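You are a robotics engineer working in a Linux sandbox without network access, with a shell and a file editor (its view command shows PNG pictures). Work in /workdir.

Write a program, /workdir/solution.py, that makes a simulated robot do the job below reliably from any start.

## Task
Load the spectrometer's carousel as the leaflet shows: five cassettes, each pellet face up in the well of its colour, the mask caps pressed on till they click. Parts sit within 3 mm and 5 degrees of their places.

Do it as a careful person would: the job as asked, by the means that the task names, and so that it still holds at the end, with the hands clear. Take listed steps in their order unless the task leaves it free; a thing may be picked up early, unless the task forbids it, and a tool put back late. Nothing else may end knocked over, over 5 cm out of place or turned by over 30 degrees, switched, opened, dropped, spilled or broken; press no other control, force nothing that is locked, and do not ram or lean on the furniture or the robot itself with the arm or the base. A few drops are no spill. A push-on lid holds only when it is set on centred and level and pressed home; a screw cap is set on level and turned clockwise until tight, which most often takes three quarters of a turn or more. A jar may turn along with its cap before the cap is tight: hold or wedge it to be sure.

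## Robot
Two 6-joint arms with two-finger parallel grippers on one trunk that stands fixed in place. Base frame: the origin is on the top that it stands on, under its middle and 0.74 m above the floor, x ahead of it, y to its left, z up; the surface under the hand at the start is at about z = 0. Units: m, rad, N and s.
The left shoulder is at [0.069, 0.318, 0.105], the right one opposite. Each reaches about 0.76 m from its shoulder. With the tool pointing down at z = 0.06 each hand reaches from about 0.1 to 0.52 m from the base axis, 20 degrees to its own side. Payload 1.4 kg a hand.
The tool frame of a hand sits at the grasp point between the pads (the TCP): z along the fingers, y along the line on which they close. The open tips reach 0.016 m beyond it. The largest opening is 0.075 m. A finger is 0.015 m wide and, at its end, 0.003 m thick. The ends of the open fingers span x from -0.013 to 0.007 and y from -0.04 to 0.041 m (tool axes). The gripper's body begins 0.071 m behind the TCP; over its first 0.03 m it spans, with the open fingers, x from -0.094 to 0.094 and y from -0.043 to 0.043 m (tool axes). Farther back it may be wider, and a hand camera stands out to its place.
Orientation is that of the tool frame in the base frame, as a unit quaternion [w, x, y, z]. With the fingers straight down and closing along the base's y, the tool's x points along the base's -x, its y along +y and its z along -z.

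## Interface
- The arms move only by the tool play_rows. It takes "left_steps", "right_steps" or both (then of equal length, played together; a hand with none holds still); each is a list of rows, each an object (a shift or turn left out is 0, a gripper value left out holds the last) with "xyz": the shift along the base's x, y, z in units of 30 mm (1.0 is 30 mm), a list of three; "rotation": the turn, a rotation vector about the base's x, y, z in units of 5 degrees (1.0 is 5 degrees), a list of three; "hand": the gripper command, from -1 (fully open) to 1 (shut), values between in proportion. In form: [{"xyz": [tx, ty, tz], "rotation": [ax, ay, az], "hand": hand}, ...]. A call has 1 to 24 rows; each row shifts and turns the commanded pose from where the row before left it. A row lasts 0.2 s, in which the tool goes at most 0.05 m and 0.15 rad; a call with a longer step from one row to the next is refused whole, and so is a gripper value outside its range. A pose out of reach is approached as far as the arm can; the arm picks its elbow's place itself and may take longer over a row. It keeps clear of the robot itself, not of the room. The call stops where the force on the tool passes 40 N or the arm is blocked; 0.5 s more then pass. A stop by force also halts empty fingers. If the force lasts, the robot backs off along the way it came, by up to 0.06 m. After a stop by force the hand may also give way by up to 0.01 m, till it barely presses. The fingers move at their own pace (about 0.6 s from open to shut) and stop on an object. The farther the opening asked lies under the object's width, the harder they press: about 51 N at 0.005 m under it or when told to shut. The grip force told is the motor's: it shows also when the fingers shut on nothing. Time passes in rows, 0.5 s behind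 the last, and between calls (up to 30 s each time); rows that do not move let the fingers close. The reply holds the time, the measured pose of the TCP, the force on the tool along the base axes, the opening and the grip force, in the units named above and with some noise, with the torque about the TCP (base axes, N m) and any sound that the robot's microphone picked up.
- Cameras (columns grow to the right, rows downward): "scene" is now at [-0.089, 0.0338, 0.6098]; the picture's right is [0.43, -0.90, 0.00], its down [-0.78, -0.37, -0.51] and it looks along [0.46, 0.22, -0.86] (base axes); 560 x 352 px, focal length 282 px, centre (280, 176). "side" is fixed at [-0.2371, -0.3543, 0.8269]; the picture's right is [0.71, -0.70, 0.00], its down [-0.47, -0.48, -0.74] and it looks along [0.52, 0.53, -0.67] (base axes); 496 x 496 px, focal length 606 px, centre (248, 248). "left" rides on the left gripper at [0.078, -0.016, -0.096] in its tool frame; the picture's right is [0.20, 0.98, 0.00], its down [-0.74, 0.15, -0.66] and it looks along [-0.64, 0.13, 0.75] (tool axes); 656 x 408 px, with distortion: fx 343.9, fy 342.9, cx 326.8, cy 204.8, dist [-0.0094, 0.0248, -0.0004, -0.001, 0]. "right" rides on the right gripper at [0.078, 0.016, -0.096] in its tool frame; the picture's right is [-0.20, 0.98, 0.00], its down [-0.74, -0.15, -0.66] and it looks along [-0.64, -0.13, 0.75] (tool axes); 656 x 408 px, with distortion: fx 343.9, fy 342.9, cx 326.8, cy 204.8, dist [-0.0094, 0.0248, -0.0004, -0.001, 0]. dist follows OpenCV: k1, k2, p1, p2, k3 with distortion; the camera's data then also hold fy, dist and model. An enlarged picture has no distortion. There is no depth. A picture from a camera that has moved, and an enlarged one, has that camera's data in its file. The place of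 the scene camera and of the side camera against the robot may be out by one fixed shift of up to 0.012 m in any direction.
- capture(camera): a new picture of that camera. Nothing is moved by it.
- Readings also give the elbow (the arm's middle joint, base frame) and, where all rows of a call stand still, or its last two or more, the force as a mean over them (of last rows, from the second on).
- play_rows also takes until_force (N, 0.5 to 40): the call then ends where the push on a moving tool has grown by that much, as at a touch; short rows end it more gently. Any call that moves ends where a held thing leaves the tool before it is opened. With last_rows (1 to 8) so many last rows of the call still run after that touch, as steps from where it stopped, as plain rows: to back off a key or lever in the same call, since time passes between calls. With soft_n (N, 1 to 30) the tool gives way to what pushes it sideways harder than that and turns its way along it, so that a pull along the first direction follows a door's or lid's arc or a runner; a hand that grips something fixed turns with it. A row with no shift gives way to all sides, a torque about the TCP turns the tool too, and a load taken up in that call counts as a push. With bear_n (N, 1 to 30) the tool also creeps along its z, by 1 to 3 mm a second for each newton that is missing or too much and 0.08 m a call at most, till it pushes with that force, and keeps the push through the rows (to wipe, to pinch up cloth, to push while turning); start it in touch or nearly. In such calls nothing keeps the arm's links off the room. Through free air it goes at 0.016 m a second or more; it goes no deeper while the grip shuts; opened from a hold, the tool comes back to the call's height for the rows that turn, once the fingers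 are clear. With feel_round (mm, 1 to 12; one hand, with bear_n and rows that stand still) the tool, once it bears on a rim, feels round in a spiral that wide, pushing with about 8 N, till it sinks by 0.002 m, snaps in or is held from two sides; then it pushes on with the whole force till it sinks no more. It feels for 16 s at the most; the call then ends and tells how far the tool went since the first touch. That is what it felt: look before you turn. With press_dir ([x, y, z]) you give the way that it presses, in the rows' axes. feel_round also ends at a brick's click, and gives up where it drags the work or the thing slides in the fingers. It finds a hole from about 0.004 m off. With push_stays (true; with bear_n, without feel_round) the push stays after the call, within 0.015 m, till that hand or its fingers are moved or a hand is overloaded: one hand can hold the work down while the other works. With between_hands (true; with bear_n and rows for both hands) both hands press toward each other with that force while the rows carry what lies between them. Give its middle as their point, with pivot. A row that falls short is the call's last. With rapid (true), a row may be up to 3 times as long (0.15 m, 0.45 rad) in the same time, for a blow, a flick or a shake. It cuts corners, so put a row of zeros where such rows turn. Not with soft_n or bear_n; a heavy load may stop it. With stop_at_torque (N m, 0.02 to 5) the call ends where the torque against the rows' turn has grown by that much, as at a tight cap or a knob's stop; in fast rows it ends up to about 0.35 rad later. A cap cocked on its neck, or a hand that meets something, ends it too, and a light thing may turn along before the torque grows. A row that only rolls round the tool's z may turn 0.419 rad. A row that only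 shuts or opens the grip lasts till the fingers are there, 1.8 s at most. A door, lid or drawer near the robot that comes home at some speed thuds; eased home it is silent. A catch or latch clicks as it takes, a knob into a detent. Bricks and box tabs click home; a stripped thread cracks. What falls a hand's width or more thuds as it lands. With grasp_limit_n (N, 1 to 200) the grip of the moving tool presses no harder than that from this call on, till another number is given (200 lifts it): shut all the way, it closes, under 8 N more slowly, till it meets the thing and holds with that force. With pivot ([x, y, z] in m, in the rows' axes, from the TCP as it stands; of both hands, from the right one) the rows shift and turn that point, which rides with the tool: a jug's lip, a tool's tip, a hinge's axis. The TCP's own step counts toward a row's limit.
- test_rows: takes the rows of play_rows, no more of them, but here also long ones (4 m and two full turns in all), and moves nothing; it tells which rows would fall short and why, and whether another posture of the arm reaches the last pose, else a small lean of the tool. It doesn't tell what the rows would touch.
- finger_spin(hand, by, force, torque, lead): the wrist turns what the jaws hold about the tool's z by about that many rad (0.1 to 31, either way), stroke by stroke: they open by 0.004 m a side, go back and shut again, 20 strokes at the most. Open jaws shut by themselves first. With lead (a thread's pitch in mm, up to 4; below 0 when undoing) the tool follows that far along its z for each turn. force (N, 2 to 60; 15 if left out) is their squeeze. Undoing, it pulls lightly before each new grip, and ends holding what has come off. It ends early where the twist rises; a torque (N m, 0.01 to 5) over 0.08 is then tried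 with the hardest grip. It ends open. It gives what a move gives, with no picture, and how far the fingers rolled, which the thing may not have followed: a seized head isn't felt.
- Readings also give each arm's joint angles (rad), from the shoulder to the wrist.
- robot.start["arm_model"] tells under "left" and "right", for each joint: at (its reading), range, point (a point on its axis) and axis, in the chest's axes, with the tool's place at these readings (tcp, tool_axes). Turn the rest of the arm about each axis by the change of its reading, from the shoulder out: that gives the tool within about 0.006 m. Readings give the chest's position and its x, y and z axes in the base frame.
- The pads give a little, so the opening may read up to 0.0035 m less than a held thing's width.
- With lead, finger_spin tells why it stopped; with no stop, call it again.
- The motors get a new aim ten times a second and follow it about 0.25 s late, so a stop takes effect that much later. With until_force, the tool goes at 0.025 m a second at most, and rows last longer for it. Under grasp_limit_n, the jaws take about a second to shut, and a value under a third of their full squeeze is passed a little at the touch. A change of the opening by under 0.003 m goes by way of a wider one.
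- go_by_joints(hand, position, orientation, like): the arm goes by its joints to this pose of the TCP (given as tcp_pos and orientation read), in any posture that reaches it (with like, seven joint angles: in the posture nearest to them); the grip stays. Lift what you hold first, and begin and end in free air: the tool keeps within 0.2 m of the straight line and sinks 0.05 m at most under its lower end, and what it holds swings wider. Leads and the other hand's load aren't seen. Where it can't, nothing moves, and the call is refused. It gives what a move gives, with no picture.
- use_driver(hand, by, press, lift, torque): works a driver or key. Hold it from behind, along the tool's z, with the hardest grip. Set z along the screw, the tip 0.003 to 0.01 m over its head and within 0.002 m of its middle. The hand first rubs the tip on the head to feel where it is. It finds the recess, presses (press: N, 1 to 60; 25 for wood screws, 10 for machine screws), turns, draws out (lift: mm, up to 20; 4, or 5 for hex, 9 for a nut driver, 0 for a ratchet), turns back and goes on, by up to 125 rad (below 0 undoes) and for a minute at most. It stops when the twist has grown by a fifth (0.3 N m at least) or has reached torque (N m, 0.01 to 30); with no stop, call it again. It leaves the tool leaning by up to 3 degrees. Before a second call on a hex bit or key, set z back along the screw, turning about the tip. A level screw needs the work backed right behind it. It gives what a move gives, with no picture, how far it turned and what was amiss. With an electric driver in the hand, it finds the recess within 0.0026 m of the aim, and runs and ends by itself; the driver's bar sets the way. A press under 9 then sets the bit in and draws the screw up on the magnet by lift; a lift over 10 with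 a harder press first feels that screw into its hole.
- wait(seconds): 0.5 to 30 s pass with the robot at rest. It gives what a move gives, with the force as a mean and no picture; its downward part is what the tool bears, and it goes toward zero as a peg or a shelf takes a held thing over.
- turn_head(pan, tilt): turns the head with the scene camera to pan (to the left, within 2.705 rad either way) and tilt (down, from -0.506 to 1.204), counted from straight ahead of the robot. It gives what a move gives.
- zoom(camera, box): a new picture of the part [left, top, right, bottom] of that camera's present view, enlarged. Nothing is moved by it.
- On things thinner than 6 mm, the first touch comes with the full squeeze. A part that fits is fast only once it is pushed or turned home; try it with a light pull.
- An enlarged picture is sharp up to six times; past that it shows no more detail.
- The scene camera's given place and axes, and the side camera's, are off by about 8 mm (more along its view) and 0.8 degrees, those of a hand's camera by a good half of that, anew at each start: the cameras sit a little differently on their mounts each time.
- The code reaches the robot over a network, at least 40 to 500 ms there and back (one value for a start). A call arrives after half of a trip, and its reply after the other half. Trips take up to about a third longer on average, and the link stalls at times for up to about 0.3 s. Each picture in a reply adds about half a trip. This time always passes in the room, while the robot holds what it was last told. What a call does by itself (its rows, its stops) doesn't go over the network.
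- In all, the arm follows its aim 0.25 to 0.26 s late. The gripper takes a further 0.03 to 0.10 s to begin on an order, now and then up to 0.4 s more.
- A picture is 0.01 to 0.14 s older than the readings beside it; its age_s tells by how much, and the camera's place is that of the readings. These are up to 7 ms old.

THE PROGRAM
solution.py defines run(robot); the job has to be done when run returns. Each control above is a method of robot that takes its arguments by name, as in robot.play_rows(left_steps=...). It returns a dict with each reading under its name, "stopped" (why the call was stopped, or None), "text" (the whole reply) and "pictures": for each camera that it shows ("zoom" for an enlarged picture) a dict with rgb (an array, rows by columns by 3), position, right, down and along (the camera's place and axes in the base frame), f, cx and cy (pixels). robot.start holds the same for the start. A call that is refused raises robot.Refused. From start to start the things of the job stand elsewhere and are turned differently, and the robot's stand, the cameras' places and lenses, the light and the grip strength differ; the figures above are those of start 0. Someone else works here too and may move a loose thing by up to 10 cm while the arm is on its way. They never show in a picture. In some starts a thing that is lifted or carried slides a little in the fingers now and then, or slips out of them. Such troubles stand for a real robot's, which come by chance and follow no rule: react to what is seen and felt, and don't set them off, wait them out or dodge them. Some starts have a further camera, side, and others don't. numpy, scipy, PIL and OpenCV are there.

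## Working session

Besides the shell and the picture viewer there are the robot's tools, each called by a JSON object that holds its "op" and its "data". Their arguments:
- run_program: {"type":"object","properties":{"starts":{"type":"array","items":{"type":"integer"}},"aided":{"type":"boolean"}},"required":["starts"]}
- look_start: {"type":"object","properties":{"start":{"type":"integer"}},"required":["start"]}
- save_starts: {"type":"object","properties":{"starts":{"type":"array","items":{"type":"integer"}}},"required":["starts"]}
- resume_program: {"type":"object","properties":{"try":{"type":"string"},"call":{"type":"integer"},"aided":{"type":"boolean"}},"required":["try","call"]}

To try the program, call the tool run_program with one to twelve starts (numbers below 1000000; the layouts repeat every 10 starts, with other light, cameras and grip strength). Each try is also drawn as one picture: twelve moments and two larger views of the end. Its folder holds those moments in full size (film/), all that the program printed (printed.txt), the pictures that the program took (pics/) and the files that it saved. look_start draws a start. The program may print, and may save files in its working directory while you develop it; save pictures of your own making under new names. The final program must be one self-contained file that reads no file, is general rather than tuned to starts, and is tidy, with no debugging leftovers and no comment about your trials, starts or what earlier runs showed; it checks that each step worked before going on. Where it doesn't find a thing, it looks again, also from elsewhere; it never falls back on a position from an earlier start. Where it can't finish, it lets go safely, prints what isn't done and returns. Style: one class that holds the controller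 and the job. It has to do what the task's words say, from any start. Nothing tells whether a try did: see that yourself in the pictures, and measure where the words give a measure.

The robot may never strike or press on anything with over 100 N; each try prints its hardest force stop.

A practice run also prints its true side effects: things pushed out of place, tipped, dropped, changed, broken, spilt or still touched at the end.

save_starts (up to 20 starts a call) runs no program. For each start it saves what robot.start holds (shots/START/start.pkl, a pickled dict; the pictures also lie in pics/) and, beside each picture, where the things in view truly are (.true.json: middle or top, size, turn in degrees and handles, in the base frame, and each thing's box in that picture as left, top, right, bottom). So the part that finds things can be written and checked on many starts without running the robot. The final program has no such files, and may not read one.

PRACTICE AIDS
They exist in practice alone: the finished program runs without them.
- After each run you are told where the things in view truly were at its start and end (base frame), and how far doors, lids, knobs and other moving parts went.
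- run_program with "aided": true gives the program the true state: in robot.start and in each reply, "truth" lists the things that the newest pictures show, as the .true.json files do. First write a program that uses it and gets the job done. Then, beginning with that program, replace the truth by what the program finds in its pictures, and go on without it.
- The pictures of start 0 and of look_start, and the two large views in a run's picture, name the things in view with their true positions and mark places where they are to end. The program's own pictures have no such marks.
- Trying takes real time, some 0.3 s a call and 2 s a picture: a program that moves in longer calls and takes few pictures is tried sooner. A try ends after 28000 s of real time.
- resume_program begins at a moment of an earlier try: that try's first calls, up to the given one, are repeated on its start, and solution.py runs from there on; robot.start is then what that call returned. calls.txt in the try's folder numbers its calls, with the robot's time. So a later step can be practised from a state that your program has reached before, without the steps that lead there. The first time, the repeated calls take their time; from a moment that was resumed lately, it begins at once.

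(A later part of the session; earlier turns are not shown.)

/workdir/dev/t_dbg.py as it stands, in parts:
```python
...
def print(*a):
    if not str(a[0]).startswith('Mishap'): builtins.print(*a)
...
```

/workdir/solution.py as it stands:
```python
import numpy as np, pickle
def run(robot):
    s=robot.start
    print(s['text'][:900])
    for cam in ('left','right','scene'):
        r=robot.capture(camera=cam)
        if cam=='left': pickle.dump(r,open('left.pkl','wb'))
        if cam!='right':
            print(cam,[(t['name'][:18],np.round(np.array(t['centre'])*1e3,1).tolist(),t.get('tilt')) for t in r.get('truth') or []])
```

View /workdir/runs/048_start113/film.png

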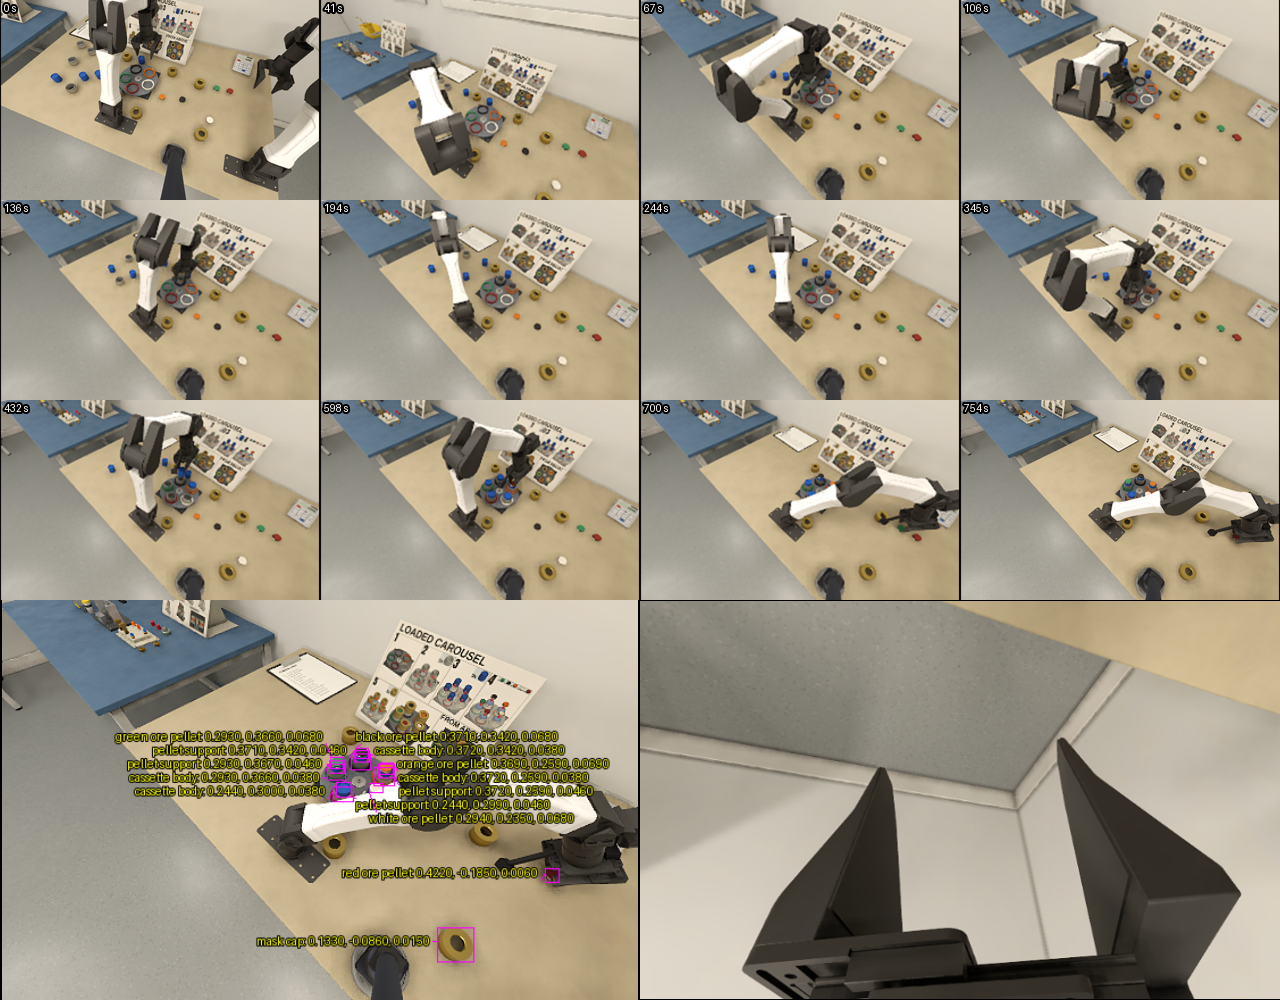

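View /workdir/runs/048_start113/pics/527_left.png

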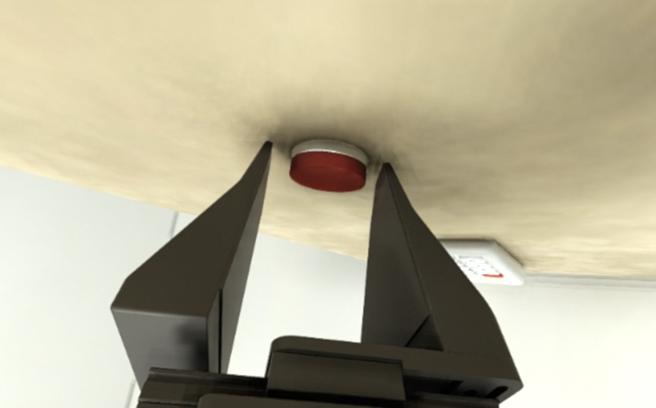

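```bash
cd /workdir/runs; sed -n 400,713p 047_start113/calls.txt | awk '{printf "%s:%s:%s ", $1,$2,substr($4,1,4); if(NR%10==0)print ""}'; echo; head -3 047_start113/calls.txt; grep -v -E '^[0-9]+ [0-9.]+ s [a-z_]+$' 047_start11*/calls.txt | head
```

```text
400:636.8:play 401:638.1:play 402:638.9:play 403:639.9:play 404:642.3:play 405:642.4:capt 406:644.0:test 407:648.9:play 408:649.7:go_b 409:650.8:wait 
410:650.9:capt 411:657.0:play 412:659.6:play 413:660.7:play 414:663.1:play 415:663.6:test 416:667.5:play 417:668.3:go_b 418:669.4:wait 419:669.5:capt 
420:672.2:play 421:672.6:test 422:674.4:play 423:675.4:go_b 424:676.5:wait 425:676.6:capt 426:679.7:play 427:680.9:play 428:682.1:play 429:683.3:play 
430:684.5:play 431:686.6:play 432:687.8:play 433:688.6:play 434:689.7:play 435:692.1:play 436:692.2:capt 437:693.4:test 438:697.4:play 439:698.2:go_b 
440:699.4:wait 441:699.5:capt 442:703.5:play 443:706.0:play 444:707.2:play 445:708.4:play 446:709.6:play 447:710.9:play 448:711.9:play 449:714.3:play 
450:714.9:test 451:720.0:play 452:720.8:go_b 453:721.9:wait 454:722.0:capt 455:725.2:play 456:726.4:play 457:727.6:play 458:728.8:play 459:730.6:play 
460:731.9:play 461:732.7:play 462:733.7:play 463:736.1:play 464:736.2:capt 465:737.4:test 466:742.8:play 467:743.6:go_b 468:744.8:wait 469:744.9:capt 
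470:748.8:play 471:750.0:play 472:751.2:play 473:753.9:play 474:755.2:play 475:756.4:play 476:757.2:go_b 477:758.4:wait 478:760.8:play 479:761.7:test 
480:764.3:play 481:765.1:go_b 482:766.2:wait 483:766.4:capt 484:770.5:play 485:773.1:play 486:774.3:play 487:775.5:play 488:777.1:play 489:778.3:play 
490:779.5:play 491:780.8:play 492:782.0:play 493:783.0:play 494:785.5:play 495:786.1:test 496:791.3:play 497:792.1:go_b 498:793.3:wait 499:793.4:capt 
500:796.0:play 501:796.8:go_b 502:797.9:wait 503:800.3:play 504:800.8:test 505:805.4:play 506:806.2:go_b 507:807.3:wait 508:807.4:capt 509:810.5:play 
510:811.7:play 511:813.0:play 512:814.2:play 513:815.4:play 514:817.5:play 515:818.7:play 516:819.5:play 517:820.5:play 518:822.9:play 519:823.0:capt 
520:825.0:play 521:825.3:test 522:829.8:play 523:830.6:go_b 524:831.7:wait 525:831.8:capt 526:837.0:play 527:838.2:play 528:841.1:play 529:842.3:play 
530:843.8:play 531:845.4:play 532:847.8:play 533:848.6:test 534:851.8:play 535:852.6:go_b 536:853.7:wait 537:853.8:capt 538:858.1:play 539:859.3:play 
540:860.1:play 541:861.1:play 542:863.6:play 543:863.7:capt 544:865.3:test 545:867.9:play 546:868.7:go_b 547:869.8:wait 548:870.0:capt 549:875.0:play 
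550:877.8:play 551:879.1:play 552:880.3:play 553:881.5:play 554:883.0:play 555:885.5:play 556:885.9:test 557:889.3:play 558:890.1:go_b 559:891.3:wait 
560:891.4:capt 561:894.6:play 562:895.9:play 563:897.1:play 564:899.0:play 565:901.4:play 566:902.6:play 567:903.8:play 568:905.6:play 569:906.9:play 
570:908.1:play 571:908.9:play 572:910.0:play 573:912.4:play 574:912.5:capt 575:914.2:test 576:918.6:play 577:919.4:go_b 578:920.5:wait 579:920.6:capt 
580:924.2:play 581:927.1:play 582:928.3:play 583:929.8:play 584:932.2:play 585:933.0:test 586:938.1:play 587:938.9:go_b 588:940.0:wait 589:940.1:capt 
590:943.4:play 591:944.7:play 592:945.9:play 593:947.7:play 594:950.1:play 595:951.4:play 596:952.6:play 597:953.8:play 598:955.0:play 599:956.8:play 
600:958.1:play 601:959.3:play 602:960.1:play 603:961.1:play 604:963.6:play 605:963.7:capt 606:964.8:test 607:968.0:play 608:968.9:go_b 609:970.0:wait 
610:970.1:capt 611:975.4:play 612:978.3:play 613:979.5:play 614:980.8:play 615:982.4:play 616:984.8:play 617:985.4:test 618:988.0:play 619:988.8:go_b 
620:990.0:wait 621:990.1:capt 622:993.5:play 623:994.7:play 624:995.9:play 625:997.2:play 626:998.4:play 627:999.6:play 628:1001.6:play 629:1004.1:play 
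630:1005.3:play 631:1006.5:play 632:1008.5:play 633:1009.8:play 634:1011.0:play 635:1011.8:play 636:1012.8:play 637:1015.3:play 638:1015.4:capt 639:1016.3:test 
640:1019.8:play 641:1020.6:go_b 642:1021.7:wait 643:1021.8:capt 644:1025.2:play 645:1028.1:play 646:1029.3:play 647:1030.5:play 648:1032.1:play 649:1034.5:play 
650:1034.9:test 651:1037.5:play 652:1038.4:go_b 653:1039.5:wait 654:1039.6:capt 655:1042.9:play 656:1044.1:play 657:1045.3:play 658:1046.6:play 659:1047.8:play 
660:1049.0:play 661:1051.0:play 662:1053.5:play 663:1054.7:play 664:1055.9:play 665:1057.1:play 666:1058.4:play 667:1059.6:play 668:1061.6:play 669:1062.9:play 
670:1064.1:play 671:1065.0:play 672:1066.0:play 673:1068.4:play 674:1068.5:capt 675:1070.0:test 676:1074.2:play 677:1075.0:go_b 678:1076.2:wait 679:1076.3:capt 
680:1079.7:play 681:1082.5:play 682:1083.7:play 683:1085.2:play 684:1087.7:play 685:1088.3:test 686:1092.6:play 687:1093.4:go_b 688:1094.5:wait 689:1094.6:capt 
690:1098.1:play 691:1100.1:play 692:1102.5:play 693:1103.7:play 694:1105.0:play 695:1106.2:play 696:1107.6:play 697:1109.7:play 698:1111.3:play 699:1112.5:play 
700:1113.7:play 701:1114.9:play 702:1115.9:play 703:1117.4:play 704:1119.9:play 705:1120.0:capt 706:1120.7:test 707:1123.9:play 708:1124.8:go_b 709:1125.9:wait 
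710:1126.0:test 711:1127.9:play 712:1128.7:go_b 713:1129.8:wait 
1 1.4 s go_by_joints
2 2.5 s wait
3 3.3 s go_by_joints
```

```bash
cd /workdir/runs; python3 - <<'EOF'
L=[l.split() for l in open('047_start115/calls.txt')]
s=''
for n,t,_,k in L:
    c={'play_rows':'p','capture':'C','test_rows':'t','go_by_joints':'g','wait':'w','zoom':'z','turn_head':'h'}[k]
    s+=c+(n+' ' if c=='C' else '')
print(s)
EOF
```

```text
gwgwpptpgwtpgwhzhzhzhzhzhzhzhzhzhzhzhtpgwC42 tpgwC47 tpgwC52 tpgwC57 ptpgwC63 pppptpgwC72 ppppppppppppC85 tpgwC90 pppptpgwC99 ppppppppppC110 tpgwC115 ppppptpgwC125 ppppppppC134 tpgwC139 ppppppppptpgwC153 ppppppC160 tpgwttpgwtpgwC174 ppppgwptpgwtpgwC190 ppppptpgwtpgwC204 ppppppppppC215 ptpgwC221 pppppptpgwC232 ppppppppC241 tpgwC246 ppppppptpgwC258 pppppppppppC270 tpgwtpgwC279 pppppptpgwC290 ppppppppppC301 tpgwC306 ppppptpgwC316 ppppppppppC327 tpgwtpgwC336 pppppppptpgwC349 ppppppppC358 ptppgwC365 pppptpgwC374 ppppptpgwC384 ppppptpgwC394 pppppC400 tpgwC405 ppppppptpgwC417 ppppppC424 tpgwC429 pppptpgwC438 pppppppppC448 ptpgwC454 ppppppptpgwC466 ppppptpgwC476 pppppptpgwC487 pppppppptpgwC500 ppppptpgwC510 ppppppppC519 tpgwC524 ppppppptpgwC536 pppppppppppC548 tpgwC553 pppppptpgwC564 pppppppC572 tpgwC577 ppppppppppptpgwC593 pppppppC601 ptpgwC607 pppptpgwC616 pppppppppppC628 tpgwC633 ppppptpgwC643 pppppppppppppppppC661 tpgwC666 pppptpgwC675 pppppppppppppppppC693 tpgwC698 ppppppppptpgwC712 ppppppppppppppppC729 ptpgwC735 pppptpgwC744 pppptpgwC753 ppppptpgwC763 pppppC769 tpgwC774 pppppptpgwC785 pppppppppppppppC801 tpgwtpgw
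```

{"op": "resume_program", "data": {"try": "047_start115", "call": 458, "aided": true}}

```text
start 115: the program ran to its end; ended at 739 s after 3 calls; force stops 0; side effects: none; picture: runs/049_start115/film.png
truly, at the start (base frame, m): cassette body middle [0.28, -0.021, 0.016], turned -41.0 degrees; pellet support middle [0.261, 0.077, 0.02], turned -42.0 degrees; red ore pellet middle [0.503, -0.113, 0.006], turned -25.0 degrees; cassette body middle [0.04, -0.109, 0.016], turned 48.0 degrees; pellet support middle [0.156, 0.025, 0.02], turned -171.0 degrees; white ore pellet middle [0.53, -0.179, 0.006], turned 70.0 degrees; cassette body middle [0.182, -0.217, 0.016], turned -176.0 degrees; pellet support middle [0.101, -0.068, 0.02], turned -6.0 degrees; orange ore pellet middle [0.754, -0.403, 0.006], turned 28.0 degrees; cassette body middle [-0.042, 0.202, 0.016], turned -137.0 degrees; pellet support middle [0.19, 0.096, 0.02], turned -86.0 degrees; black ore pellet middle [0.566, -0.515, 0.006], turned 117.0 degrees; cassette body middle [0.401, 0.018, 0.016], turned -13.0 degrees; pellet support middle [0.277, 0.194, 0.02], turned -131.0 degrees; green ore pellet middle [0.602, -0.23, 0.006], turned 12.0 degrees; mask cap middle [0.634, -0.311, 0.015], turned 24.0 degrees
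truly, at the end (base frame, m): cassette body middle [0.395, -0.193, 0.038], turned -125.0 degrees; pellet support middle [0.301, -0.099, 0.046], turned -65.0 degrees; red ore pellet middle [0.503, -0.113, 0.006], turned -25.0 degrees; cassette body middle [0.375, -0.061, 0.038], turned 21.0 degrees; pellet support middle [0.375, -0.062, 0.046], turned 153.0 degrees; white ore pellet middle [0.53, -0.179, 0.006], turned 70.0 degrees; cassette body middle [0.433, -0.119, 0.038], turned -144.0 degrees; pellet support middle [0.433, -0.119, 0.046], turned -57.0 degrees; orange ore pellet middle [0.434, -0.119, 0.068], turned 62.0 degrees; cassette body middle [0.314, -0.18, 0.038], turned 128.0 degrees; pellet support middle [0.395, -0.194, 0.046], turned -140.0 degrees; black ore pellet middle [0.375, -0.062, 0.068], turned 178.0 degrees; cassette body middle [0.302, -0.1, 0.038], turned -28.0 degrees; pellet support middle [0.315, -0.18, 0.046], turned -171.0 degrees; green ore pellet middle [0.602, -0.23, 0.006], turned 12.0 degrees; mask cap middle [0.634, -0.311, 0.015], turned 24.0 degrees
clock: 737.9
left_tcp_pos: [0.1616, 0.3697, 0.1637]
left_orientation: [0.124, -0.294, 0.947, 0.04]
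left_ft_force: [-0.2, 0.2, 0.1]
left_torque: [-0.01, 0.01, -0.01]
left_opening: 0.075
left_finger_force: 0.0
left_joint angles: [-0.597, -0.62, 0.0, 2.077, 1.422, 1.576, 0.005]
left_elbow: [-0.0468, 0.2248, 0.3206]
right_tcp_pos: [0.3753, -0.0662, 0.0799]
right_orientation: [0.128, -0.338, 0.931, 0.056]
right_ft_force: [-0.6, -0.3, -0.4]
right_torque: [0.06, 0.03, -0.01]
right_opening: 0.0456
right_finger_force: 0.0
right_joint angles: [0.628, 0.38, 0.0, 1.538, 0.944, 1.532, -0.061]
right_elbow: [0.1539, -0.2296, 0.3493]
right joints allow a turn about the tool's z of: [2.094, -2.094]
chest position: [-0.0001, 0.0001, 0.105]
chest axes: [[1.0, 0.0, 0.0], [0.0, 1.0, 0.0], [0.0, 0.0, 1.0]]
head pan, tilt: [-0.328, 0.951]
left [('cassette body', [395.0, -193.0, 38.0], 0), ('pellet support', [301.0, -99.0, 46.0], 0), ('red ore pellet', [503.0, -113.0, 6.0], 0), ('cassette body', [375.0, -61.0, 38.0], 0), ('pellet support', [375.0, -62.0, 46.0], 0), ('white ore pellet', [530.0, -179.0, 6.0], 0), ('cassette body', [433.0, -119.0, 38.0], 0), ('pellet support', [433.0, -119.0, 46.0], 0), ('orange ore pellet', [434.0, -119.0, 68.0], 0), ('cassette body', [314.0, -180.0, 38.0], 0), ('pellet support', [395.0, -194.0, 46.0], 0), ('black ore pellet', [375.0, -62.0, 68.0], 0), ('cassette body', [302.0, -100.0, 38.0], 0), ('pellet support', [315.0, -180.0, 46.0], 0), ('green ore pellet', [602.0, -230.0, 6.0], 0), ('mask cap', [634.0, -311.0, 15.0], 0)]
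scene [('cassette body', [395.0, -193.0, 38.0], 0), ('pellet support', [301.0, -99.0, 46.0], 0), ('red ore pellet', [503.0, -113.0, 6.0], 0), ('cassette body', [375.0, -61.0, 38.0], 0), ('pellet support', [375.0, -62.0, 46.0], 0), ('white ore pellet', [530.0, -179.0, 6.0], 0), ('cassette body', [433.0, -119.0, 38.0], 0), ('pellet support', [433.0, -119.0, 46.0], 0), ('orange ore pellet', [434.0, -119.0, 68.0], 0), ('cassette body', [314.0, -180.0, 38.0], 0), ('pellet support', [395.0, -194.0, 46.0], 0), ('black ore pellet', [375.0, -62.0, 68.0], 0), ('cassette body', [302.0, -100.0, 38.0], 0), ('pellet support', [315.0, -180.0, 46.0], 0), ('green ore pellet', [602.0, -230.0, 6.0], 0), ('mask cap', [634.0, -311.0, 15.0], 0)]
```

```bash
cd /workdir; cp dev/clean_v12.py solution.py; ls runs/049_start115/pics; cp runs/049_start115/pics/*_right.png /tmp/a.png; grep -n "def unseat" -A32 dev/src/*.py | cut -d- -f3- | head -60; grep -n "def ground" -A8 dev/src/*.py | cut -d- -f3-; grep -n "def set_down" -A22 dev/src/*.py | cut -d- -f3-
```

```text
509_left.json
509_left.png
510_right.json
510_right.png
511_scene.json
511_scene.png
dev/src/d_map.py:211:    def unseat(self, part):
        if part.well:
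            part.well.stack.remove(part)
            part.well = None
            self.tumbled.add(part.kind)

    def lose(self, thing):
        self.unseat(thing)
        self.forget(thing)
        self.suspect(self.foot(thing))

    def suspect(self, place, radius=0.12):
        """Has the table round a place searched again before the job goes on."""
        self.doubt += bump(place, radius)
        self.search_until = max(self.search_until, self.searches + 3)

    def on_carousel(self, point):
        return len(self.loose("well")) == 5 and norm((point - self.carousel())[:2]) < DISC_RADIUS

    def strays(self, view, kind):
        """The places where patches of a part's size and colour, which nothing known accounts for, would lie."""
        form = KINDS[kind]
        mask = np.uint8(~view.table & (view.covered == 0) & (kind == "pellet" or self.tinted(view.tone, kind)))
        known = [self.cylinder(thing) for thing in self.things if thing.kind == kind]
        for x, y, radius, low, top in known if kind in ("support", "cap") else self.obstacles() + view.screens:
            pixels, depth = self.project(view, np.vstack([self.circle(np.array([x, y, z]), radius) for z in (low, top)]))
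            if depth.min() > 0.02:
                cv2.fillConvexPoly(mask, cv2.convexHull(np.int32(pixels)), 0)
        *_, boxes, middles = cv2.connectedComponentsWithStats(cv2.morphologyEx(mask, cv2.MORPH_OPEN, np.ones((5, 5))))
        for area, pixel in zip(boxes[1:, 4], middles[1:]):
            ray = view.axes @ np.r_[(pixel - view.centre) / view.focal, 1]
            depth = (view.eye[2] - form.radius) / max(-ray[2], 1e-6)
            ground = view.eye + depth * ray - form.radius * UP
dev/src/d_map.py:10:    def ground(self, thing):
        """The point under a thing's middle on what it rests on."""
        x, y, _, low, _ = self.cylinder(thing)
        return np.array([x, y, low])

    @staticmethod
    def foot_over(kind, ground, axis):
        """Where a thing's foot is when it rests over a point with its axis so."""
        form = KINDS[kind]
dev/src/d_map.py:21:    def set_down(self, thing, foot, spread, axis=UP):
        """Enters a thing in the map at a place that is known within a spread."""
        if thing.slot is None:
            thing.slot = slice(len(self.state), len(self.state) + 2)
            self.state, self.spread = np.pad(self.state, (0, 2)), np.pad(self.spread, (0, 2))
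        self.state[thing.slot], thing.height, thing.axis, thing.perched = foot[:2], foot[2], axis, False
        self.spread[thing.slot], self.spread[:, thing.slot] = 0, 0
        self.spread[thing.slot, thing.slot] = np.eye(2) * spread ** 2
        self.forget(thing)
        self.things.append(thing)

    def new_thing(self, fit, colour, foot, spread, axis):
        thing = Record(slot=None, kind=fit.kind, colour=colour, well=None, score=1, fit=fit, stack=[],
                       failures=0, jammed=False, confirmed=False, fallen=fit.kind in self.tumbled)
        self.set_down(thing, foot, spread, axis)
        return thing

    def forget(self, thing):
        if thing in self.things:
            self.things.remove(thing)

    def loose(self, kind):
        return [thing for thing in self.things if thing.kind == kind and thing.well is None]
```

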